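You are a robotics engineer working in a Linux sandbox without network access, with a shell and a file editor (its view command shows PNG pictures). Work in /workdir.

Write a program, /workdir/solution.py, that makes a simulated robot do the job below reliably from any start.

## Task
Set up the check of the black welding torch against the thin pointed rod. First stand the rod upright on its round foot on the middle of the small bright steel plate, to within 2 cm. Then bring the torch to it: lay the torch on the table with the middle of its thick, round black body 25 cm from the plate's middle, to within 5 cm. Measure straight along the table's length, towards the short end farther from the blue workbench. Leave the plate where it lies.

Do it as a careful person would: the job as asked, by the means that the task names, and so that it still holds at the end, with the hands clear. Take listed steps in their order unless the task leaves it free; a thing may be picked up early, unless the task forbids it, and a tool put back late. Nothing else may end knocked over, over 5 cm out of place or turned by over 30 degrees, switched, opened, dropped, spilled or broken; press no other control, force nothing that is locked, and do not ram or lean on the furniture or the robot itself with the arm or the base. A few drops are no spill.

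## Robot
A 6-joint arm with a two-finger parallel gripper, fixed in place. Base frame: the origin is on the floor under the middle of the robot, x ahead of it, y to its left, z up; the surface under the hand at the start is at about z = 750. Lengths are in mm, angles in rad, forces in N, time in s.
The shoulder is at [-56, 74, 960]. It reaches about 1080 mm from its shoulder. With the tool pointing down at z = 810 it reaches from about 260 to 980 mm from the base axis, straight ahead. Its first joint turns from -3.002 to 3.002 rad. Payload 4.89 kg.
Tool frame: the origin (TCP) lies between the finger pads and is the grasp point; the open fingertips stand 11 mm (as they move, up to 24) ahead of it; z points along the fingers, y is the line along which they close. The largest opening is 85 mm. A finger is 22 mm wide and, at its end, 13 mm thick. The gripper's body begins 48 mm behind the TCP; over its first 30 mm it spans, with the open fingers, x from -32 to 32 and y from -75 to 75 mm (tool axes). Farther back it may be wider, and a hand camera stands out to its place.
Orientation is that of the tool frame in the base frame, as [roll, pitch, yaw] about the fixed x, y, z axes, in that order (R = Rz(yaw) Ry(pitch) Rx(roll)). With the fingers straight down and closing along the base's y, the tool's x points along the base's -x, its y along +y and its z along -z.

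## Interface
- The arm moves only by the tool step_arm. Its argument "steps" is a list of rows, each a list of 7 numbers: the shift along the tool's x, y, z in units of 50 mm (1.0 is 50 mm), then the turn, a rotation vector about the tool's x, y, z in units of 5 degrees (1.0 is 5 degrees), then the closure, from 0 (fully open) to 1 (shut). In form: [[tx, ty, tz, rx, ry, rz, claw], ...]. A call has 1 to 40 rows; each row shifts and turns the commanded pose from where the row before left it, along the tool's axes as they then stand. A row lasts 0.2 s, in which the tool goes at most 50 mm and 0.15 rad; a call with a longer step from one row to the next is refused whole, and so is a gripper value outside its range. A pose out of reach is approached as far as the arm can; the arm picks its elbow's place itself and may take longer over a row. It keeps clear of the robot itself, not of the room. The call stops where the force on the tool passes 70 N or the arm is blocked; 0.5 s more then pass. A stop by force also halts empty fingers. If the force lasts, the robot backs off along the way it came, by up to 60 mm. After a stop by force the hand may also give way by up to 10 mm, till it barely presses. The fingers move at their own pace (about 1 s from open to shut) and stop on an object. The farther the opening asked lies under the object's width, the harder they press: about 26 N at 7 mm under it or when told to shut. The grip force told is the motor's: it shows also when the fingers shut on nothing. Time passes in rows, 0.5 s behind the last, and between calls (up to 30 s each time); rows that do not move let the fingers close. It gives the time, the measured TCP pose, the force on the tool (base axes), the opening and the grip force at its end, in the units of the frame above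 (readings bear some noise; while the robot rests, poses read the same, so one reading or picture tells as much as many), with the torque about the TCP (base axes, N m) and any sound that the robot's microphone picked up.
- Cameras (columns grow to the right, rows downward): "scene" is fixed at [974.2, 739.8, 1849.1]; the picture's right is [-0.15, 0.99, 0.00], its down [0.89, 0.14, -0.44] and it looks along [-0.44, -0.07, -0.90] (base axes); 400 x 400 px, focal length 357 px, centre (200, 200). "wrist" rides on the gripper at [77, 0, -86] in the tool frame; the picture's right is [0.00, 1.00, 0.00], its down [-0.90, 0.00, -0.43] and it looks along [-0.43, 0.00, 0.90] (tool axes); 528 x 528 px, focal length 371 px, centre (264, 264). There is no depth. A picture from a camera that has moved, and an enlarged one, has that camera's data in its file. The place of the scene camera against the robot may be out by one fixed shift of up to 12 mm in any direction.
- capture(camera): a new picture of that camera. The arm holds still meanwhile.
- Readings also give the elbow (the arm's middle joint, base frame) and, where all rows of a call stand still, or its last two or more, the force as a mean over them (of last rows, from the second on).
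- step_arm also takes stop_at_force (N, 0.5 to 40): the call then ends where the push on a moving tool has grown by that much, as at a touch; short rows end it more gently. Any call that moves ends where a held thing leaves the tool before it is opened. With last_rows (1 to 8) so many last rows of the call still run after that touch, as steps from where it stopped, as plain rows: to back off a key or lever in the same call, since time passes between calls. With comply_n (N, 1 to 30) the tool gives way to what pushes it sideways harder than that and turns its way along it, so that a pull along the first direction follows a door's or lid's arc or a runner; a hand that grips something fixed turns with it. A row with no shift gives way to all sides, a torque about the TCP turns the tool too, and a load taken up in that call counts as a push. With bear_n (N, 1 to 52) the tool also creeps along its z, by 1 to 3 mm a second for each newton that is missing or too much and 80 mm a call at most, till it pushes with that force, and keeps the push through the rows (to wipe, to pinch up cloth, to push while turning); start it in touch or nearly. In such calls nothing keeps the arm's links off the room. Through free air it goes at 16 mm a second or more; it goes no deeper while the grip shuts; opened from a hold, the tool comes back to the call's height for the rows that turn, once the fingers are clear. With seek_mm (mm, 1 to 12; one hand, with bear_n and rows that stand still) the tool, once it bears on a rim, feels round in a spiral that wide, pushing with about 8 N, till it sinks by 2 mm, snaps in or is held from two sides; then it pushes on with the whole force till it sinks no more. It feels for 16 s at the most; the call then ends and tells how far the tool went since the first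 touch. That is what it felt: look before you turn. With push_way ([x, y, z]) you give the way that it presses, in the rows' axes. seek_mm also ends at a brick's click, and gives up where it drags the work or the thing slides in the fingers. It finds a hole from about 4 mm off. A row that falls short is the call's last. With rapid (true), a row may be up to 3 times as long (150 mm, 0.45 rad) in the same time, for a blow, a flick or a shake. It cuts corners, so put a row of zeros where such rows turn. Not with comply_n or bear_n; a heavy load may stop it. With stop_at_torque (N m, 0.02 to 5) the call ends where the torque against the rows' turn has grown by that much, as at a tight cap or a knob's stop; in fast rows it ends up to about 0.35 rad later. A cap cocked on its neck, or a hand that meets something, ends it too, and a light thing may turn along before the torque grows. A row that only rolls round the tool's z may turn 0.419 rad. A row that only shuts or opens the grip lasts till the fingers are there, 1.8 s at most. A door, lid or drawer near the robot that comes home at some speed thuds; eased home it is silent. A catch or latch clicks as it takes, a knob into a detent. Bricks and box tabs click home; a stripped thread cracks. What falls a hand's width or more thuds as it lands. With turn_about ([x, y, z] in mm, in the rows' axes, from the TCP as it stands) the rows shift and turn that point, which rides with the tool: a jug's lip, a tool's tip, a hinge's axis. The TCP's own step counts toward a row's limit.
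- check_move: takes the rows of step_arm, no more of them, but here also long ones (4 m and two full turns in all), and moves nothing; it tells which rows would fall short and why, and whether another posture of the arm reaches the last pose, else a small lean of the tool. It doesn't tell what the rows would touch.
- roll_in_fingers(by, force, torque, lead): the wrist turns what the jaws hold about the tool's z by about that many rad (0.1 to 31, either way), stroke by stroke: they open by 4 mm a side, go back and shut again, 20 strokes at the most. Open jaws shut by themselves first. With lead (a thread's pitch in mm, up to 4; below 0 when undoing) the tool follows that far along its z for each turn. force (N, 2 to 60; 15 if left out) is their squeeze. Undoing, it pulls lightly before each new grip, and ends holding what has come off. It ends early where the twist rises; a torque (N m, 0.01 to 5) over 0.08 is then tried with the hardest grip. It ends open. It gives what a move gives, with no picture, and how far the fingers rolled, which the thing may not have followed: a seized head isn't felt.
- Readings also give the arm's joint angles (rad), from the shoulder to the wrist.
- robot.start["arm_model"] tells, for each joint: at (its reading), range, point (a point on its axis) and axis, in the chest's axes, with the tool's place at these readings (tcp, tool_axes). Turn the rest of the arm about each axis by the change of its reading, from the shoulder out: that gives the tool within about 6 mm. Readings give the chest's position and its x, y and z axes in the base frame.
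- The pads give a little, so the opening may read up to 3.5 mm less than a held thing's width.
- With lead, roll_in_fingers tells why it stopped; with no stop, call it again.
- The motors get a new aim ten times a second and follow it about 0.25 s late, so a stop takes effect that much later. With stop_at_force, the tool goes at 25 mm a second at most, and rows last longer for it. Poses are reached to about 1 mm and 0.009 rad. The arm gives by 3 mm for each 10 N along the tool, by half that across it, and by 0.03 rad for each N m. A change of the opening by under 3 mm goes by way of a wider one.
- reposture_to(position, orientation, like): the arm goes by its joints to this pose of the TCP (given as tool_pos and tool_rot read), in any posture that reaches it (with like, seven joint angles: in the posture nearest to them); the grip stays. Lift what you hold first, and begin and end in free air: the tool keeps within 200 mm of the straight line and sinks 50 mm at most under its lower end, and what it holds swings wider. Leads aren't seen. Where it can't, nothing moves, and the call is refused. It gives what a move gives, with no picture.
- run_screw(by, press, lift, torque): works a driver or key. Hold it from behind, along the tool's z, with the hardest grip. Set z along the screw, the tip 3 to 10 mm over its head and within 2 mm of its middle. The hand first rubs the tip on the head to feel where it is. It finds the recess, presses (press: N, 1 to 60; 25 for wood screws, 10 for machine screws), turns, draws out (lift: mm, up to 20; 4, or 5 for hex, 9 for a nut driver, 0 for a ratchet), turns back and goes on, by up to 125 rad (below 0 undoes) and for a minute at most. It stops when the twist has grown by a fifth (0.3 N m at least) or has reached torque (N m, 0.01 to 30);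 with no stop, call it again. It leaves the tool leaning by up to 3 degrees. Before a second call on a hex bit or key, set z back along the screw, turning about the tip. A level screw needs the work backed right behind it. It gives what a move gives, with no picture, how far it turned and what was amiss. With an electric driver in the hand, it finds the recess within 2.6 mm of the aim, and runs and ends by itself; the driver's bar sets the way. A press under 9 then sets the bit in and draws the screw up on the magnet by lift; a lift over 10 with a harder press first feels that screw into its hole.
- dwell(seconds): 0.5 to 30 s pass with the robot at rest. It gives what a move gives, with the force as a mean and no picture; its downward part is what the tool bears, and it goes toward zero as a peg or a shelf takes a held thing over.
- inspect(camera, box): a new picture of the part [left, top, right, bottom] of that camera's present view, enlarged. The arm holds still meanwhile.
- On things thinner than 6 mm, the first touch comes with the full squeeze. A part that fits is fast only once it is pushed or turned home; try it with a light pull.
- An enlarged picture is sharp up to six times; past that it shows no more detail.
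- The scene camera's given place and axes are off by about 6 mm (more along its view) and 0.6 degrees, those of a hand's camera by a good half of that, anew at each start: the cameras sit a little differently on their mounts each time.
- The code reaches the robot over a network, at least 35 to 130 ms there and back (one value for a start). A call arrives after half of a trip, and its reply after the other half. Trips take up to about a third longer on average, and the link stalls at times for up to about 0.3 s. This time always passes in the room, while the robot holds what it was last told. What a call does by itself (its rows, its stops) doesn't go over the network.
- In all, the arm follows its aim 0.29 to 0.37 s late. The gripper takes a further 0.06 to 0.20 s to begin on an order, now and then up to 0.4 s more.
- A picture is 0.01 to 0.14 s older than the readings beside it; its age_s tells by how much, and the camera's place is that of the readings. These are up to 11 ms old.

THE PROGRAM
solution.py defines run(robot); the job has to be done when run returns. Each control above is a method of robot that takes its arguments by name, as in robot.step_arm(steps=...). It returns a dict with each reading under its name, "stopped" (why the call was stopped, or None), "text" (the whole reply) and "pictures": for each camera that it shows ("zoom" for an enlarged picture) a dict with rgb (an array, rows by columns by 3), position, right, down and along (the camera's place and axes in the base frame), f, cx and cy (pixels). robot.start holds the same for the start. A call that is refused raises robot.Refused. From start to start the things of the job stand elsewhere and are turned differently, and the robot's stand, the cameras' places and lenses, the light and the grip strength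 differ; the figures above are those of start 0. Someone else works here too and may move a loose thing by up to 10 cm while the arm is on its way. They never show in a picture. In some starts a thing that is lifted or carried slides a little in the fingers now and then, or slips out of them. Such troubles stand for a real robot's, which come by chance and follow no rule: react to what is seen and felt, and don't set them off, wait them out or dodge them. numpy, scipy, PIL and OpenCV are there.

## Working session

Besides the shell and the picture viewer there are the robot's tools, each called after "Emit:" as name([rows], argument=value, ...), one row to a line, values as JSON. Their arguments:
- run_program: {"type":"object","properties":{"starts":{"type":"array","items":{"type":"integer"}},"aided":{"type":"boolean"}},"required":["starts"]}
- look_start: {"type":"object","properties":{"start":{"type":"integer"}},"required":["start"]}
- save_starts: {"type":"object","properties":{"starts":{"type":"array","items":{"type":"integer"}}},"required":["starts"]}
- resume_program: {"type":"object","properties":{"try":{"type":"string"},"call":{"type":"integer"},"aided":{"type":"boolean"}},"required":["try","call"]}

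Start 0 reads:
clock: 0.0
tool_pos: [182.5, 441.3, 1052.6]
tool_rot: [3.141, 0.0, 3.141]
wrist_force: [-0.2, 1.1, -0.3]
ft_torque: [0.0, 0.01, -0.01]
opening: 85.3
finger_force: 0.0
joint angles: [1.004, -0.103, 0.0, 1.901, 1.798, 1.571, 1.004]
elbow: [30.8, -32.5, 1386.9]
chest position: [0.1, -0.1, 959.9]
chest axes: [[1.0, 0.0, 0.0], [0.0, 1.0, 0.0], [0.0, 0.0, 1.0]]
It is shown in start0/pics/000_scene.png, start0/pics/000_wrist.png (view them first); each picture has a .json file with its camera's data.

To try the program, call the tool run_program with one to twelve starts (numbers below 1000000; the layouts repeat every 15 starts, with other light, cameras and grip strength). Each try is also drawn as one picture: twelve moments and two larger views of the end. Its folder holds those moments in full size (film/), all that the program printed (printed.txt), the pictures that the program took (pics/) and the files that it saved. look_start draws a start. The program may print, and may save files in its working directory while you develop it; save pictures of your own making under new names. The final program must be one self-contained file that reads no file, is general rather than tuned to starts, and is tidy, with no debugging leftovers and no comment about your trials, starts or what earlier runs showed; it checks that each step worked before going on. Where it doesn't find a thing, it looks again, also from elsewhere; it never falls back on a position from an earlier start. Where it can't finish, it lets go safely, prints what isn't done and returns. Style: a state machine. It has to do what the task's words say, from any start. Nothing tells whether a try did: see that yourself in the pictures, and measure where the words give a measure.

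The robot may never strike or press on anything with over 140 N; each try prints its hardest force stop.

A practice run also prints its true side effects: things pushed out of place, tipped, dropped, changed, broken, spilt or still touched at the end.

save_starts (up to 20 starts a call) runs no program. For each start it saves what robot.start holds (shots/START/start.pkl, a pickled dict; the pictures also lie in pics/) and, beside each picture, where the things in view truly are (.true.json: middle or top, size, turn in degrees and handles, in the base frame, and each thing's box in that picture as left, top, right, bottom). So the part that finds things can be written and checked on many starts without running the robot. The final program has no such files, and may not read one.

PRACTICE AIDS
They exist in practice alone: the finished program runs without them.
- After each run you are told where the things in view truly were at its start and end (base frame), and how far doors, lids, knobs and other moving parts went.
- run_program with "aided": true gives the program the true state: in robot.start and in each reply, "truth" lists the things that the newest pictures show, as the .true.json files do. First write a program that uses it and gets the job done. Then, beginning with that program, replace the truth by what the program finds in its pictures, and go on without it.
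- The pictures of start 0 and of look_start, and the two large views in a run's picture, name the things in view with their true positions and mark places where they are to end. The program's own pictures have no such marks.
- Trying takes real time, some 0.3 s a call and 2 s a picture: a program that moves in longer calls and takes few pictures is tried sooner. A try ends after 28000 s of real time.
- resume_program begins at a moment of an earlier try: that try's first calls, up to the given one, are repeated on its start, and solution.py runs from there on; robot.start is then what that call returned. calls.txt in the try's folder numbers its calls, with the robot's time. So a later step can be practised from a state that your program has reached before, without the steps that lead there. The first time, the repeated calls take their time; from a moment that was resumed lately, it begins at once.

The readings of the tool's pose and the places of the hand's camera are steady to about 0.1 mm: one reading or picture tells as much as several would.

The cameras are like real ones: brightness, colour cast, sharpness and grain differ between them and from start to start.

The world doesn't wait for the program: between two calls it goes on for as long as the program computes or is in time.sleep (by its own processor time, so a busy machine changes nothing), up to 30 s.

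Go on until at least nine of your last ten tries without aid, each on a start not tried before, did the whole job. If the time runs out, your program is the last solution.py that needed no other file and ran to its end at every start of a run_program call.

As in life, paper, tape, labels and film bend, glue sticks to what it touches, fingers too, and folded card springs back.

```bash
cd /workdir; ls -laR . | head -50; cat start0/pics/*.json
```

```text
.:
total 16
drwxr-xr-x  4 agent agent 4096 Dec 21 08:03 .
drwxr-xr-x 22 root  root  4096 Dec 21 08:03 ..
drwxr-xr-x  2 agent agent 4096 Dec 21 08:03 pics
drwxr-xr-x  3 agent agent 4096 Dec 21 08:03 start0

./pics:
total 8
drwxr-xr-x 2 agent agent 4096 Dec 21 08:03 .
drwxr-xr-x 4 agent agent 4096 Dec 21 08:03 ..

./start0:
total 12
drwxr-xr-x 3 agent agent 4096 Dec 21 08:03 .
drwxr-xr-x 4 agent agent 4096 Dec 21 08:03 ..
drwxr-xr-x 2 agent agent 4096 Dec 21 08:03 pics

./start0/pics:
total 628
drwxr-xr-x 2 agent agent   4096 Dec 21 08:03 .
drwxr-xr-x 3 agent agent   4096 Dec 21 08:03 ..
-rw-r--r-- 1 agent agent    196 Jan  1  1970 000_scene.json
-rw-r--r-- 1 agent agent 257455 Jan  1  1970 000_scene.png
-rw-r--r-- 1 agent agent    194 Jan  1  1970 000_wrist.json
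-rw-r--r-- 1 agent agent 366025 Jan  1  1970 000_wrist.png
{"position": [974.2, 739.8, 1849.1], "right": [-0.1509, 0.9885, 0.0], "down": [0.8869, 0.1354, -0.4416], "along": [-0.4366, -0.0666, -0.8972], "f": 356.8, "cx": 200.0, "cy": 200.0, "age_s": 0.085}{"position": [106.7, 440.5, 1138.5], "right": [0.0013, 1.0, -0.0004], "down": [0.9025, -0.001, 0.4307], "along": [0.4307, -0.0009, -0.9025], "f": 371.3, "cx": 264.0, "cy": 264.0, "age_s": 0.093}
```

View /workdir/start0/pics/000_scene.png

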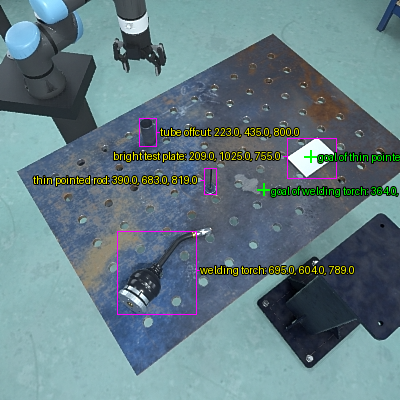

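View /workdir/start0/pics/000_wrist.png

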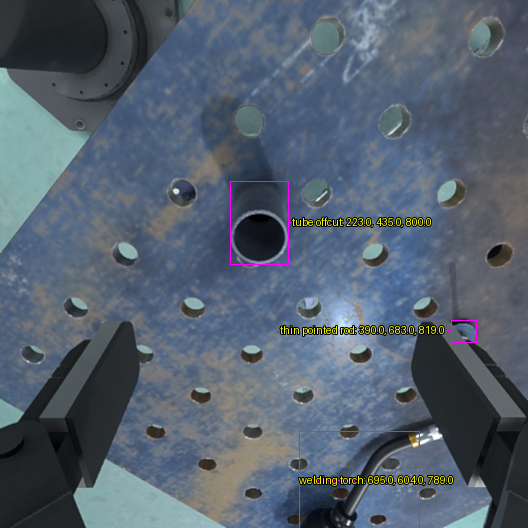

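Emit:
save_starts(starts=[0,1,2,3,4,5,6,7,8,9,10,11,12,13,14])

```text
shots/0: start.pkl, pics/000_scene.true.json, pics/000_wrist.true.json
shots/1: start.pkl, pics/000_scene.true.json, pics/000_wrist.true.json
shots/2: start.pkl, pics/000_scene.true.json, pics/000_wrist.true.json
shots/3: start.pkl, pics/000_scene.true.json, pics/000_wrist.true.json
shots/4: start.pkl, pics/000_scene.true.json, pics/000_wrist.true.json
shots/5: start.pkl, pics/000_scene.true.json, pics/000_wrist.true.json
shots/6: start.pkl, pics/000_scene.true.json, pics/000_wrist.true.json
shots/7: start.pkl, pics/000_scene.true.json, pics/000_wrist.true.json
shots/8: start.pkl, pics/000_scene.true.json, pics/000_wrist.true.json
shots/9: start.pkl, pics/000_scene.true.json, pics/000_wrist.true.json
shots/10: start.pkl, pics/000_scene.true.json, pics/000_wrist.true.json
shots/11: start.pkl, pics/000_scene.true.json, pics/000_wrist.true.json
shots/12: start.pkl, pics/000_scene.true.json, pics/000_wrist.true.json
shots/13: start.pkl, pics/000_scene.true.json, pics/000_wrist.true.json
shots/14: start.pkl, pics/000_scene.true.json, pics/000_wrist.true.json
```

Emit:
look_start(start=1)

```text
clock: 0.0
tool_pos: [525.9, -32.3, 1035.5]
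tool_rot: [3.141, 0.0, 3.141]
wrist_force: [0.3, 0.4, -0.7]
ft_torque: [0.01, 0.0, 0.01]
opening: 85.2
finger_force: 0.1
joint angles: [-0.36, -0.07, 0.0, 1.916, 1.847, 1.571, -0.36]
elbow: [37.2, 17.1, 1386.9]
chest position: [-0.1, -0.1, 960.2]
chest axes: [[1.0, 0.0, 0.0], [0.0, 1.0, 0.0], [0.0, 0.0, 1.0]]
pictures: runs/002_start1/pics/000_scene.png, runs/002_start1/pics/000_wrist.png
```

```bash
cd /workdir; ls -R shots/0 runs; cat shots/0/pics/*.true.json; echo; python3 -c "
import pickle
d=pickle.load(open('shots/0/start.pkl','rb'))
for k,v in d.items():
    if k=='pictures':
        for c,p in v.items(): print(c,{a:(b if a!='rgb' else b.shape) for a,b in p.items()})
    else: print(k,repr(v))
"; nproc; free -g; python3 -V; pip list 2>/dev/null
```

```text
runs:
002_start1

runs/002_start1:
pics

runs/002_start1/pics:
000_scene.json
000_scene.png
000_wrist.json
000_wrist.png

shots/0:
pics
start.pkl

shots/0/pics:
000_scene.json
000_scene.png
000_scene.true.json
000_wrist.json
000_wrist.png
000_wrist.true.json
{"time_s": 0.0, "things": [{"name": "thin pointed rod", "centre": [390.0, 683.0, 819.0], "size": [40.0, 40.0, 137.0], "yaw": -45.0, "tilt": 0, "foot_top_z": [750.0, 887.0], "box": [204, 168, 216, 194]}, {"name": "bright test plate", "centre": [209.0, 1025.0, 755.0], "size": [150.0, 100.0, 10.0], "yaw": -45.0, "tilt": 0, "foot_top_z": [750.0, 760.0], "box": [287, 138, 336, 178]}, {"name": "welding torch", "centre": [695.0, 604.0, 789.0], "size": [214.0, 98.0, 328.0], "yaw": 26.0, "tilt": 92, "foot_top_z": [709.0, 868.0], "box": [117, 231, 196, 314]}, {"name": "welding table top", "top": [283.0, 707.0, 750.0], "size": [1160.0, 760.0], "yaw": -45.0}, {"name": "tube offcut", "centre": [223.0, 435.0, 800.0], "size": [48.0, 46.0, 100.0], "yaw": -45.0, "tilt": 0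, "foot_top_z": [750.0, 850.0], "box": [139, 118, 156, 146]}]}{"time_s": 0.0, "things": [{"name": "thin pointed rod", "centre": [390.0, 683.0, 819.0], "size": [40.0, 40.0, 137.0], "yaw": -45.0, "tilt": 0, "foot_top_z": [750.0, 887.0], "box": [451, 320, 476, 342]}, {"name": "bright test plate", "centre": [209.0, 1025.0, 755.0], "size": [150.0, 100.0, 10.0], "yaw": -45.0, "tilt": 0, "foot_top_z": [750.0, 760.0]}, {"name": "welding torch", "centre": [695.0, 604.0, 789.0], "size": [214.0, 98.0, 328.0], "yaw": 26.0, "tilt": 92, "foot_top_z": [709.0, 868.0], "box": [299, 431, 419, 528]}, {"name": "welding table top", "top": [283.0, 707.0, 750.0], "size": [1160.0, 760.0], "yaw": -45.0}, {"name": "tube offcut", "centre": [223.0, 435.0, 800.0], "size": [48.0, 46.0, 100.0], "yaw": -45.0, "tilt": 0, "foot_top_z": [750.0, 850.0], "box": [230, 181, 288, 264]}]}
stopped None
text 'clock: 0.0\ntool_pos: [182.5, 441.3, 1052.6]\ntool_rot: [3.141, 0.0, 3.141]\nwrist_force: [-0.2, 1.1, -0.3]\nft_torque: [0.0, 0.01, -0.01]\nopening: 85.3\nfinger_force: 0.0\njoint angles: [1.004, -0.103, 0.0, 1.901, 1.798, 1.571, 1.004]\nelbow: [30.8, -32.5, 1386.9]\nchest position: [0.1, -0.1, 959.9]\nchest axes: [[1.0, 0.0, 0.0], [0.0, 1.0, 0.0], [0.0, 0.0, 1.0]]'
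clock 0.0
tool_pos [182.5, 441.3, 1052.6]
tool_rot [3.141, 0.0, 3.141]
wrist_force [-0.2, 1.1, -0.3]
ft_torque [0.0, 0.01, -0.01]
opening 85.3
finger_force 0.0
joint angles [1.004, -0.103, 0.0, 1.901, 1.798, 1.571, 1.004]
elbow [30.8, -32.5, 1386.9]
chest position [0.1, -0.1, 959.9]
chest axes [[1.0, 0.0, 0.0], [0.0, 1.0, 0.0], [0.0, 0.0, 1.0]]
scene {'position': array([ 974.2,  739.8, 1849.1]), 'right': array([-0.1509,  0.9885,  0.    ]), 'down': array([ 0.8869,  0.1354, -0.4416]), 'along': array([-0.4366, -0.0666, -0.8972]), 'f': 356.8, 'cx': 200.0, 'cy': 200.0, 'age_s': 0.085, 'rgb': (400, 400, 3)}
wrist {'position': array([ 106.7,  440.5, 1138.5]), 'right': array([ 1.3e-03,  1.0e+00, -4.0e-04]), 'down': array([ 0.9025, -0.001 ,  0.4307]), 'along': array([ 4.307e-01, -9.000e-04, -9.025e-01]), 'f': 371.3, 'cx': 264.0, 'cy': 264.0, 'age_s': 0.093, 'rgb': (528, 528, 3)}
arm_model {'at': [1.00322, -0.10367, 0.0, 1.90136, 1.79769, 1.5708, 1.00304], 'range': [[-2.96706, 2.96706], [-1.65806, 1.95477], [0.0, 0.0], [0.03491, 2.86234], [-1.15192, 4.76475], [-2.96706, 2.96706], [-3.05433, 3.05433]], 'point': [[60.0, 0.0, 0.0], [-56.4, 74.2, 0.0], [-56.4, 74.2, 0.0], [30.4, -33.3, 422.7], [235.8, 288.7, 334.5], [128.7, 357.0, 334.5], [182.5, 441.3, 234.5]], 'axis': [[0.0, 0.0, 1.0], [-0.8432, 0.5377, 0.0], [0.0, 0.0, 0.0], [-0.8432, 0.5377, 0.0], [0.8432, -0.5377, 0.0], [-0.5377, -0.8432, 0.0001], [-0.0001, 0.0, -1.0]], 'slides': [False, False, False, False, False, False, False], 'tcp': [182.5, 441.3, 92.5], 'tool_axes': [[-1.0, 0.0, 0.0001], [0.0, 1.0, 0.0], [-0.0001, 0.0, -1.0]]}
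2
               total        used        free      shared  buff/cache   available
Mem:               3           0           3           0           0           3
Swap:              0           0           0
Python 3.13.15
```

View /workdir/runs/002_start1/pics/000_scene.png

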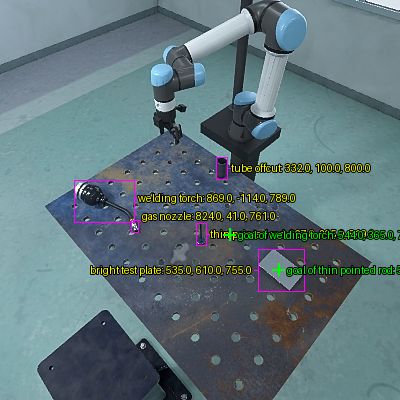

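```bash
cd /workdir; cat > mont.py <<'E'
import sys,cv2,numpy as np
def mont(files,out,cols=4,size=None,labels=None):
    ims=[cv2.imread(f) if isinstance(f,str) else f for f in files]
    if size: ims=[cv2.resize(i,(size,size),interpolation=cv2.INTER_CUBIC) for i in ims]
    for k,i in enumerate(ims):
        cv2.putText(i,str(labels[k] if labels else k),(5,20),0,0.7,(0,255,255),2)
    while len(ims)%cols: ims.append(np.zeros_like(ims[0]))
    cv2.imwrite(out,np.vstack([np.hstack(ims[i:i+cols]) for i in range(0,len(ims),cols)]))
E
mkdir -p v; python3 -c "
from mont import *
mont([f'shots/{i}/pics/000_scene.png' for i in range(0,6)],'v/a.png',3,600,list(range(0,6)))
mont([f'shots/{i}/pics/000_scene.png' for i in range(6,12)],'v/b.png',3,600,list(range(6,12)))
mont([f'shots/{i}/pics/000_scene.png' for i in range(12,15)],'v/c.png',3,600,list(range(12,15)))
mont([f'shots/{i}/pics/000_wrist.png' for i in range(15)],'v/d.png',5,400)
import json,pickle
for i in range(15):
    d=pickle.load(open(f'shots/{i}/start.pkl','rb'))
    s=d['pictures']['scene']
    print(i,d['tool_pos'],d['tool_rot'],s['position'],s['along'],s['f'],d['pictures']['wrist']['f'], d['arm_model']['point'][:2], d['chest position'])
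    for t in json.load(open(f'shots/{i}/pics/000_scene.true.json'))['things']:
        print('    ',t)
"
```

```text
0 [182.5, 441.3, 1052.6] [3.141, 0.0, 3.141] [ 974.2  739.8 1849.1] [-0.4366 -0.0666 -0.8972] 356.8 371.3 [[60.0, 0.0, 0.0], [-56.4, 74.2, 0.0]] [0.1, -0.1, 959.9]
     {'name': 'thin pointed rod', 'centre': [390.0, 683.0, 819.0], 'size': [40.0, 40.0, 137.0], 'yaw': -45.0, 'tilt': 0, 'foot_top_z': [750.0, 887.0], 'box': [204, 168, 216, 194]}
     {'name': 'bright test plate', 'centre': [209.0, 1025.0, 755.0], 'size': [150.0, 100.0, 10.0], 'yaw': -45.0, 'tilt': 0, 'foot_top_z': [750.0, 760.0], 'box': [287, 138, 336, 178]}
     {'name': 'welding torch', 'centre': [695.0, 604.0, 789.0], 'size': [214.0, 98.0, 328.0], 'yaw': 26.0, 'tilt': 92, 'foot_top_z': [709.0, 868.0], 'box': [117, 231, 196, 314]}
     {'name': 'welding table top', 'top': [283.0, 707.0, 750.0], 'size': [1160.0, 760.0], 'yaw': -45.0}
     {'name': 'tube offcut', 'centre': [223.0, 435.0, 800.0], 'size': [48.0, 46.0, 100.0], 'yaw': -45.0, 'tilt': 0, 'foot_top_z': [750.0, 850.0], 'box': [139, 118, 156, 146]}
1 [525.9, -32.3, 1035.5] [3.141, 0.0, 3.141] [1110.2  749.2 1863.7] [-0.4292 -0.4315 -0.7935] 300.9 371.3 [[60.0, 0.0, 0.0], [108.7, 129.1, 0.0]] [-0.1, -0.1, 960.2]
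     {'name': 'thin pointed rod', 'centre': [667.0, 295.0, 819.0], 'size': [40.0, 40.0, 137.0], 'yaw': -29.0, 'tilt': 0, 'foot_top_z': [750.0, 887.0], 'box': [196, 223, 206, 245]}
     {'name': 'bright test plate', 'centre': [535.0, 610.0, 755.0], 'size': [150.0, 100.0, 10.0], 'yaw': -90.0, 'tilt': 0, 'foot_top_z': [750.0, 760.0], 'box': [258, 249, 304, 291]}
     {'name': 'welding torch', 'centre': [869.0, -114.0, 789.0], 'size': [214.0, 98.0, 328.0], 'yaw': -19.0, 'tilt': 92, 'foot_top_z': [709.0, 868.0], 'box': [74, 180, 134, 222]}
     {'name': 'welding table top', 'top': [650.0, 250.0, 750.0], 'size': [1160.0, 760.0], 'yaw': -90.0}
     {'name': 'tube offcut', 'centre': [332.0, 100.0, 800.0], 'size': [48.0, 46.0, 100.0], 'yaw': -90.0, 'tilt': 0, 'foot_top_z': [750.0, 850.0], 'box': [216, 157, 227, 179]}
     {'name': 'gas nozzle', 'centre': [824.0, 41.0, 761.0], 'size': [20.0, 20.0, 52.0], 'yaw': -19.0, 'tilt': 92, 'foot_top_z': [748.0, 773.0], 'box': [131, 220, 138, 232]}
2 [423.5, 263.6, 1013.2] [-3.141, 0.0, 3.141] [-390.1 1315.7 1620.6] [ 0.4412 -0.5772 -0.6872] 428.5 371.3 [[60.0, 0.0, 0.0], [16.0, 130.8, 0.0]] [-0.1, 0.0, 960.0]
     {'name': 'thin pointed rod', 'centre': [259.0, 653.0, 819.0], 'size': [40.0, 40.0, 137.0], 'yaw': 29.0, 'tilt': 0, 'foot_top_z': [750.0, 887.0], 'box': [150, 166, 164, 207]}
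     {'name': 'bright test plate', 'centre': [120.0, 773.0, 755.0], 'size': [150.0, 100.0, 10.0], 'yaw': -45.0, 'tilt': 0, 'foot_top_z': [750.0, 760.0], 'box': [146, 225, 189, 274]}
     {'name': 'welding torch', 'centre': [695.0, 534.0, 789.0], 'size': [214.0, 98.0, 328.0], 'yaw': 26.0, 'tilt': 92, 'foot_top_z': [709.0, 868.0], 'box': [68, 86, 108, 162]}
     {'name': 'welding table top', 'top': [283.0, 636.0, 750.0], 'size': [1160.0, 760.0], 'yaw': -45.0}
     {'name': 'tube offcut', 'centre': [176.0, 361.0, 800.0], 'size': [48.0, 46.0, 100.0], 'yaw': -45.0, 'tilt': 0, 'foot_top_z': [750.0, 850.0], 'box': [228, 134, 245, 169]}
     {'name': 'gas nozzle', 'centre': [553.0, 612.0, 761.0], 'size': [20.0, 20.0, 52.0], 'yaw': 26.0, 'tilt': 92, 'foot_top_z': [748.0, 773.0], 'box': [92, 148, 104, 163]}
3 [-99.6, 559.4, 1075.1] [3.14, 0.0, -3.14] [1132.   779.3 1677.2] [-0.6122 -0.1335 -0.7793] 340.4 371.3 [[60.0, 0.0, 0.0], [-77.9, -6.3, 0.0]] [-0.0, 0.0, 960.0]
     {'name': 'thin pointed rod', 'centre': [358.0, 625.0, 819.0], 'size': [40.0, 40.0, 137.0], 'yaw': 21.0, 'tilt': 0, 'foot_top_z': [750.0, 887.0], 'box': [197, 165, 209, 197]}
     {'name': 'bright test plate', 'centre': [159.0, 1049.0, 755.0], 'size': [150.0, 100.0, 10.0], 'yaw': -45.0, 'tilt': 0, 'foot_top_z': [750.0, 760.0], 'box': [301, 153, 350, 186]}
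     {'name': 'welding torch', 'centre': [695.0, 534.0, 789.0], 'size': [214.0, 98.0, 328.0], 'yaw': 26.0, 'tilt': 92, 'foot_top_z': [709.0, 868.0], 'box': [90, 234, 179, 310]}
     {'name': 'welding table top', 'top': [283.0, 637.0, 750.0], 'size': [1160.0, 760.0], 'yaw': -45.0}
     {'name': 'tube offcut', 'centre': [133.0, 405.0, 800.0], 'size': [48.0, 46.0, 100.0], 'yaw': -45.0, 'tilt': 0, 'foot_top_z': [750.0, 850.0], 'box': [152, 119, 166, 147]}
4 [392.0, 290.1, 1086.5] [3.141, 0.0, 3.142] [1221.   856.9 1632.2] [-0.5384 -0.5241 -0.6598] 292.9 371.3 [[60.0, 0.0, 0.0], [5.1, 126.6, 0.0]] [0.2, 0.2, 960.0]
     {'name': 'thin pointed rod', 'centre': [498.0, 136.0, 819.0], 'size': [40.0, 40.0, 137.0], 'yaw': -131.0, 'tilt': 0, 'foot_top_z': [750.0, 887.0], 'box': [193, 171, 202, 197]}
     {'name': 'bright test plate', 'centre': [746.0, 511.0, 755.0], 'size': [150.0, 100.0, 10.0], 'yaw': -90.0, 'tilt': 0, 'foot_top_z': [750.0, 760.0], 'box': [200, 254, 251, 298]}
     {'name': 'welding torch', 'centre': [819.0, -164.0, 789.0], 'size': [214.0, 98.0, 328.0], 'yaw': -19.0, 'tilt': 92, 'foot_top_z': [709.0, 868.0], 'box': [70, 167, 132, 212]}
     {'name': 'welding table top', 'top': [600.0, 200.0, 750.0], 'size': [1160.0, 760.0], 'yaw': -90.0}
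     {'name': 'tube offcut', 'centre': [330.0, 11.0, 800.0], 'size': [48.0, 46.0, 100.0], 'yaw': -90.0, 'tilt': 0, 'foot_top_z': [750.0, 850.0], 'box': [198, 149, 207, 171]}
5 [-118.9, 570.7, 1047.7] [3.142, 0.0, 3.141] [-686.2  833.4 1648.5] [ 0.6678 -0.1162 -0.7352] 345.0 371.3 [[60.0, 0.0, 0.0], [-77.6, -10.7, 0.0]] [-0.1, -0.0, 960.0]
     {'name': 'thin pointed rod', 'centre': [441.0, 684.0, 819.0], 'size': [40.0, 40.0, 137.0], 'yaw': 130.0, 'tilt': 0, 'foot_top_z': [750.0, 887.0], 'box': [189, 121, 198, 152]}
     {'name': 'bright test plate', 'centre': [189.0, 1063.0, 755.0], 'size': [150.0, 100.0, 10.0], 'yaw': -45.0, 'tilt': 0, 'foot_top_z': [750.0, 760.0], 'box': [71, 186, 123, 225]}
     {'name': 'welding torch', 'centre': [695.0, 604.0, 789.0], 'size': [214.0, 98.0, 328.0], 'yaw': 26.0, 'tilt': 92, 'foot_top_z': [709.0, 868.0], 'box': [184, 79, 225, 134]}
     {'name': 'welding table top', 'top': [283.0, 707.0, 750.0], 'size': [1160.0, 760.0], 'yaw': -45.0}
     {'name': 'tube offcut', 'centre': [159.0, 449.0, 800.0], 'size': [48.0, 46.0, 100.0], 'yaw': -45.0, 'tilt': 0, 'foot_top_z': [750.0, 850.0], 'box': [262, 177, 278, 195]}
6 [305.3, 361.8, 1058.5] [3.141, 0.0, -3.14] [-271.6 1123.2 1840.1] [ 0.3623 -0.3946 -0.8444] 370.5 371.3 [[60.0, 0.0, 0.0], [-25.0, 108.7, 0.0]] [0.1, 0.1, 960.0]
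     {'name': 'thin pointed rod', 'centre': [466.0, 638.0, 819.0], 'size': [40.0, 40.0, 137.0], 'yaw': -76.0, 'tilt': 0, 'foot_top_z': [750.0, 887.0], 'box': [133, 139, 145, 167]}
     {'name': 'bright test plate', 'centre': [315.0, 921.0, 755.0], 'size': [150.0, 100.0, 10.0], 'yaw': -45.0, 'tilt': 0, 'foot_top_z': [750.0, 760.0], 'box': [90, 217, 124, 261]}
     {'name': 'welding torch', 'centre': [695.0, 534.0, 789.0], 'size': [214.0, 98.0, 328.0], 'yaw': 26.0, 'tilt': 92, 'foot_top_z': [709.0, 868.0], 'box': [102, 74, 137, 152]}
     {'name': 'welding table top', 'top': [283.0, 637.0, 750.0], 'size': [1160.0, 760.0], 'yaw': -45.0}
     {'name': 'tube offcut', 'centre': [121.0, 416.0, 800.0], 'size': [48.0, 46.0, 100.0], 'yaw': -45.0, 'tilt': 0, 'foot_top_z': [750.0, 850.0], 'box': [243, 154, 260, 183]}
7 [341.2, 341.4, 1030.1] [-3.141, 0.0, 3.141] [ 870.1   58.1 1818.7] [-0.3984  0.3915 -0.8295] 363.2 371.3 [[60.0, 0.0, 0.0], [-14.9, 115.9, 0.0]] [-0.3, 0.1, 960.0]
     {'name': 'thin pointed rod', 'centre': [288.0, 645.0, 819.0], 'size': [40.0, 40.0, 137.0], 'yaw': 121.0, 'tilt': 0, 'foot_top_z': [750.0, 887.0], 'box': [201, 152, 212, 181]}
     {'name': 'bright test plate', 'centre': [141.0, 957.0, 755.0], 'size': [150.0, 100.0, 10.0], 'yaw': -45.0, 'tilt': 0, 'foot_top_z': [750.0, 760.0], 'box': [223, 102, 248, 129]}
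     {'name': 'welding torch', 'centre': [730.0, 498.0, 789.0], 'size': [214.0, 98.0, 328.0], 'yaw': 26.0, 'tilt': 92, 'foot_top_z': [709.0, 868.0], 'box': [247, 243, 304, 339]}
     {'name': 'welding table top', 'top': [318.0, 601.0, 750.0], 'size': [1160.0, 760.0], 'yaw': -45.0}
     {'name': 'tube offcut', 'centre': [328.0, 399.0, 800.0], 'size': [48.0, 46.0, 100.0], 'yaw': -45.0, 'tilt': 0, 'foot_top_z': [750.0, 850.0], 'box': [153, 201, 170, 229]}
     {'name': 'gas nozzle', 'centre': [589.0, 576.0, 761.0], 'size': [20.0, 20.0, 52.0], 'yaw': 26.0, 'tilt': 92, 'foot_top_z': [748.0, 773.0], 'box': [251, 230, 260, 245]}
8 [260.9, 392.3, 1076.9] [3.141, 0.0, -3.141] [1253.7  379.3 1857.4] [-0.5984 -0.1927 -0.7777] 302.6 371.3 [[60.0, 0.0, 0.0], [-37.9, 97.2, 0.0]] [-0.0, -0.1, 959.9]
     {'name': 'thin pointed rod', 'centre': [398.0, 85.0, 819.0], 'size': [40.0, 40.0, 137.0], 'yaw': -137.0, 'tilt': 0, 'foot_top_z': [750.0, 887.0], 'box': [193, 177, 201, 200]}
     {'name': 'bright test plate', 'centre': [415.0, 578.0, 755.0], 'size': [150.0, 100.0, 10.0], 'yaw': -90.0, 'tilt': 0, 'foot_top_z': [750.0, 760.0], 'box': [285, 212, 323, 240]}
     {'name': 'welding torch', 'centre': [819.0, -114.0, 789.0], 'size': [214.0, 98.0, 328.0], 'yaw': -19.0, 'tilt': 92, 'foot_top_z': [709.0, 868.0], 'box': [74, 238, 163, 267]}
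     {'name': 'welding table top', 'top': [600.0, 250.0, 750.0], 'size': [1160.0, 760.0], 'yaw': -90.0}
     {'name': 'tube offcut', 'centre': [265.0, 100.0, 800.0], 'size': [48.0, 46.0, 100.0], 'yaw': -90.0, 'tilt': 0, 'foot_top_z': [750.0, 850.0], 'box': [204, 160, 214, 182]}
9 [326.3, 447.4, 1021.8] [3.141, -0.002, -3.14] [1081.3 1109.8 1553.4] [-0.5864 -0.4211 -0.692 ] 363.9 371.3 [[60.0, 0.0, 0.0], [-36.4, 98.8, 0.0]] [-0.1, -0.1, 960.1]
     {'name': 'thin pointed rod', 'centre': [384.0, 759.0, 819.0], 'size': [40.0, 40.0, 137.0], 'yaw': 77.0, 'tilt': 0, 'foot_top_z': [750.0, 887.0], 'box': [234, 181, 248, 220]}
     {'name': 'bright test plate', 'centre': [248.0, 984.0, 755.0], 'size': [150.0, 100.0, 10.0], 'yaw': -45.0, 'tilt': 0, 'foot_top_z': [750.0, 760.0], 'box': [299, 204, 360, 236]}
     {'name': 'welding torch', 'centre': [660.0, 569.0, 789.0], 'size': [214.0, 98.0, 328.0], 'yaw': 26.0, 'tilt': 92, 'foot_top_z': [709.0, 868.0], 'box': [69, 217, 196, 259]}
     {'name': 'welding table top', 'top': [247.0, 672.0, 750.0], 'size': [1160.0, 760.0], 'yaw': -45.0}
     {'name': 'tube offcut', 'centre': [140.0, 352.0, 800.0], 'size': [48.0, 46.0, 100.0], 'yaw': -45.0, 'tilt': 0, 'foot_top_z': [750.0, 850.0], 'box': [178, 109, 191, 139]}
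     {'name': 'gas nozzle', 'centre': [518.0, 647.0, 761.0], 'size': [20.0, 20.0, 52.0], 'yaw': 26.0, 'tilt': 92, 'foot_top_z': [748.0, 773.0], 'box': [176, 218, 194, 227]}
10 [140.9, 546.7, 983.7] [-3.141, 0.0, -3.141] [ 859.1 1230.7 1711.9] [-0.4076 -0.5577 -0.7231] 316.9 371.3 [[60.0, 0.0, 0.0], [-67.5, 52.7, 0.0]] [-0.1, 0.2, 959.8]
     {'name': 'thin pointed rod', 'centre': [528.0, 407.0, 819.0], 'size': [40.0, 40.0, 137.0], 'yaw': -18.0, 'tilt': 0, 'foot_top_z': [750.0, 887.0], 'box': [139, 186, 149, 214]}
     {'name': 'bright test plate', 'centre': [218.0, 743.0, 755.0], 'size': [150.0, 100.0, 10.0], 'yaw': -45.0, 'tilt': 0, 'foot_top_z': [750.0, 760.0], 'box': [237, 216, 277, 242]}
     {'name': 'welding torch', 'centre': [695.0, 534.0, 789.0], 'size': [214.0, 98.0, 328.0], 'yaw': 26.0, 'tilt': 92, 'foot_top_z': [709.0, 868.0], 'box': [73, 226, 160, 255]}
     {'name': 'welding table top', 'top': [283.0, 636.0, 750.0], 'size': [1160.0, 760.0], 'yaw': -45.0}
     {'name': 'tube offcut', 'centre': [250.0, 287.0, 800.0], 'size': [48.0, 46.0, 100.0], 'yaw': -45.0, 'tilt': 0, 'foot_top_z': [750.0, 850.0], 'box': [178, 149, 190, 173]}
11 [174.6, 567.7, 996.1] [3.141, 0.0, 3.142] [ -79.6 1296.9 1778. ] [ 0.2498 -0.5869 -0.7701] 357.4 371.3 [[60.0, 0.0, 0.0], [-65.3, 57.9, 0.0]] [0.2, -0.0, 960.0]
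     {'name': 'thin pointed rod', 'centre': [274.0, 510.0, 819.0], 'size': [40.0, 40.0, 137.0], 'yaw': 68.0, 'tilt': 0, 'foot_top_z': [750.0, 887.0], 'box': [190, 172, 200, 201]}
     {'name': 'bright test plate', 'centre': [97.0, 906.0, 755.0], 'size': [150.0, 100.0, 10.0], 'yaw': -45.0, 'tilt': 0, 'foot_top_z': [750.0, 760.0], 'box': [173, 281, 223, 340]}
     {'name': 'welding torch', 'centre': [730.0, 498.0, 789.0], 'size': [214.0, 98.0, 328.0], 'yaw': 26.0, 'tilt': 92, 'foot_top_z': [709.0, 868.0], 'box': [67, 120, 116, 189]}
     {'name': 'welding table top', 'top': [318.0, 601.0, 750.0], 'size': [1160.0, 760.0], 'yaw': -45.0}
     {'name': 'tube offcut', 'centre': [256.0, 327.0, 800.0], 'size': [48.0, 46.0, 100.0], 'yaw': -45.0, 'tilt': 0, 'foot_top_z': [750.0, 850.0], 'box': [215, 161, 223, 171]}
12 [532.4, 153.6, 1062.9] [-3.141, 0.0, 3.142] [ 962.2 1036.9 1744.3] [-0.3708 -0.5934 -0.7144] 320.0 371.3 [[60.0, 0.0, 0.0], [54.3, 137.9, 0.0]] [-0.1, -0.1, 960.0]
     {'name': 'thin pointed rod', 'centre': [533.0, 16.0, 819.0], 'size': [40.0, 40.0, 137.0], 'yaw': -62.0, 'tilt': 0, 'foot_top_z': [750.0, 887.0], 'box': [154, 160, 163, 186]}
     {'name': 'bright test plate', 'centre': [788.0, 465.0, 755.0], 'size': [150.0, 100.0, 10.0], 'yaw': -90.0, 'tilt': 0, 'foot_top_z': [750.0, 760.0], 'box': [130, 261, 176, 309]}
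     {'name': 'welding torch', 'centre': [819.0, -64.0, 789.0], 'size': [214.0, 98.0, 328.0], 'yaw': -19.0, 'tilt': 92, 'foot_top_z': [709.0, 868.0], 'box': [64, 161, 116, 218]}
     {'name': 'welding table top', 'top': [600.0, 300.0, 750.0], 'size': [1160.0, 760.0], 'yaw': -90.0}
     {'name': 'gas nozzle', 'centre': [774.0, 91.0, 761.0], 'size': [20.0, 20.0, 52.0], 'yaw': -19.0, 'tilt': 92, 'foot_top_z': [748.0, 773.0], 'box': [112, 207, 117, 219]}
     {'name': 'tube offcut', 'centre': [240.0, 150.0, 800.0], 'size': [48.0, 46.0, 100.0], 'yaw': -90.0, 'tilt': 0, 'foot_top_z': [750.0, 850.0], 'box': [222, 156, 234, 180]}
13 [527.8, 188.6, 1089.9] [-3.142, 0.0, 3.141] [1083.2  624.7 1716.8] [-0.5406 -0.1139 -0.8335] 377.2 371.3 [[60.0, 0.0, 0.0], [44.2, 137.1, 0.0]] [0.0, 0.1, 959.9]
     {'name': 'thin pointed rod', 'centre': [301.0, 694.0, 819.0], 'size': [40.0, 40.0, 137.0], 'yaw': -85.0, 'tilt': 0, 'foot_top_z': [750.0, 887.0], 'box': [265, 143, 279, 177]}
     {'name': 'bright test plate', 'centre': [194.0, 853.0, 755.0], 'size': [150.0, 100.0, 10.0], 'yaw': -45.0, 'tilt': 0, 'foot_top_z': [750.0, 760.0], 'box': [296, 134, 351, 175]}
     {'name': 'welding torch', 'centre': [660.0, 569.0, 789.0], 'size': [214.0, 98.0, 328.0], 'yaw': 26.0, 'tilt': 92, 'foot_top_z': [709.0, 868.0], 'box': [152, 225, 240, 310]}
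     {'name': 'welding table top', 'top': [247.0, 672.0, 750.0], 'size': [1160.0, 760.0], 'yaw': -45.0}
14 [513.9, 330.8, 1017.5] [-3.141, -0.002, -3.14] [ 657.5 1491.6 1568.4] [-0.2696 -0.7395 -0.6168] 286.4 371.3 [[60.0, 0.0, 0.0], [7.8, 127.7, 0.0]] [-0.1, 0.1, 960.1]
     {'name': 'thin pointed rod', 'centre': [336.0, 606.0, 819.0], 'size': [40.0, 40.0, 137.0], 'yaw': -148.0, 'tilt': 0, 'foot_top_z': [750.0, 887.0], 'box': [191, 187, 200, 215]}
     {'name': 'bright test plate', 'centre': [179.0, 989.0, 755.0], 'size': [150.0, 100.0, 10.0], 'yaw': -45.0, 'tilt': 0, 'foot_top_z': [750.0, 760.0], 'box': [250, 251, 299, 289]}
     {'name': 'welding torch', 'centre': [695.0, 534.0, 789.0], 'size': [214.0, 98.0, 328.0], 'yaw': 26.0, 'tilt': 92, 'foot_top_z': [709.0, 868.0], 'box': [69, 193, 150, 227]}
     {'name': 'welding table top', 'top': [283.0, 637.0, 750.0], 'size': [1160.0, 760.0], 'yaw': -45.0}
     {'name': 'tube offcut', 'centre': [245.0, 386.0, 800.0], 'size': [48.0, 46.0, 100.0], 'yaw': -45.0, 'tilt': 0, 'foot_top_z': [750.0, 850.0], 'box': [193, 161, 203, 184]}
     {'name': 'gas nozzle', 'centre': [553.0, 612.0, 761.0], 'size': [20.0, 20.0, 52.0], 'yaw': 26.0, 'tilt': 92, 'foot_top_z': [748.0, 773.0], 'box': [140, 218, 152, 229]}
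```

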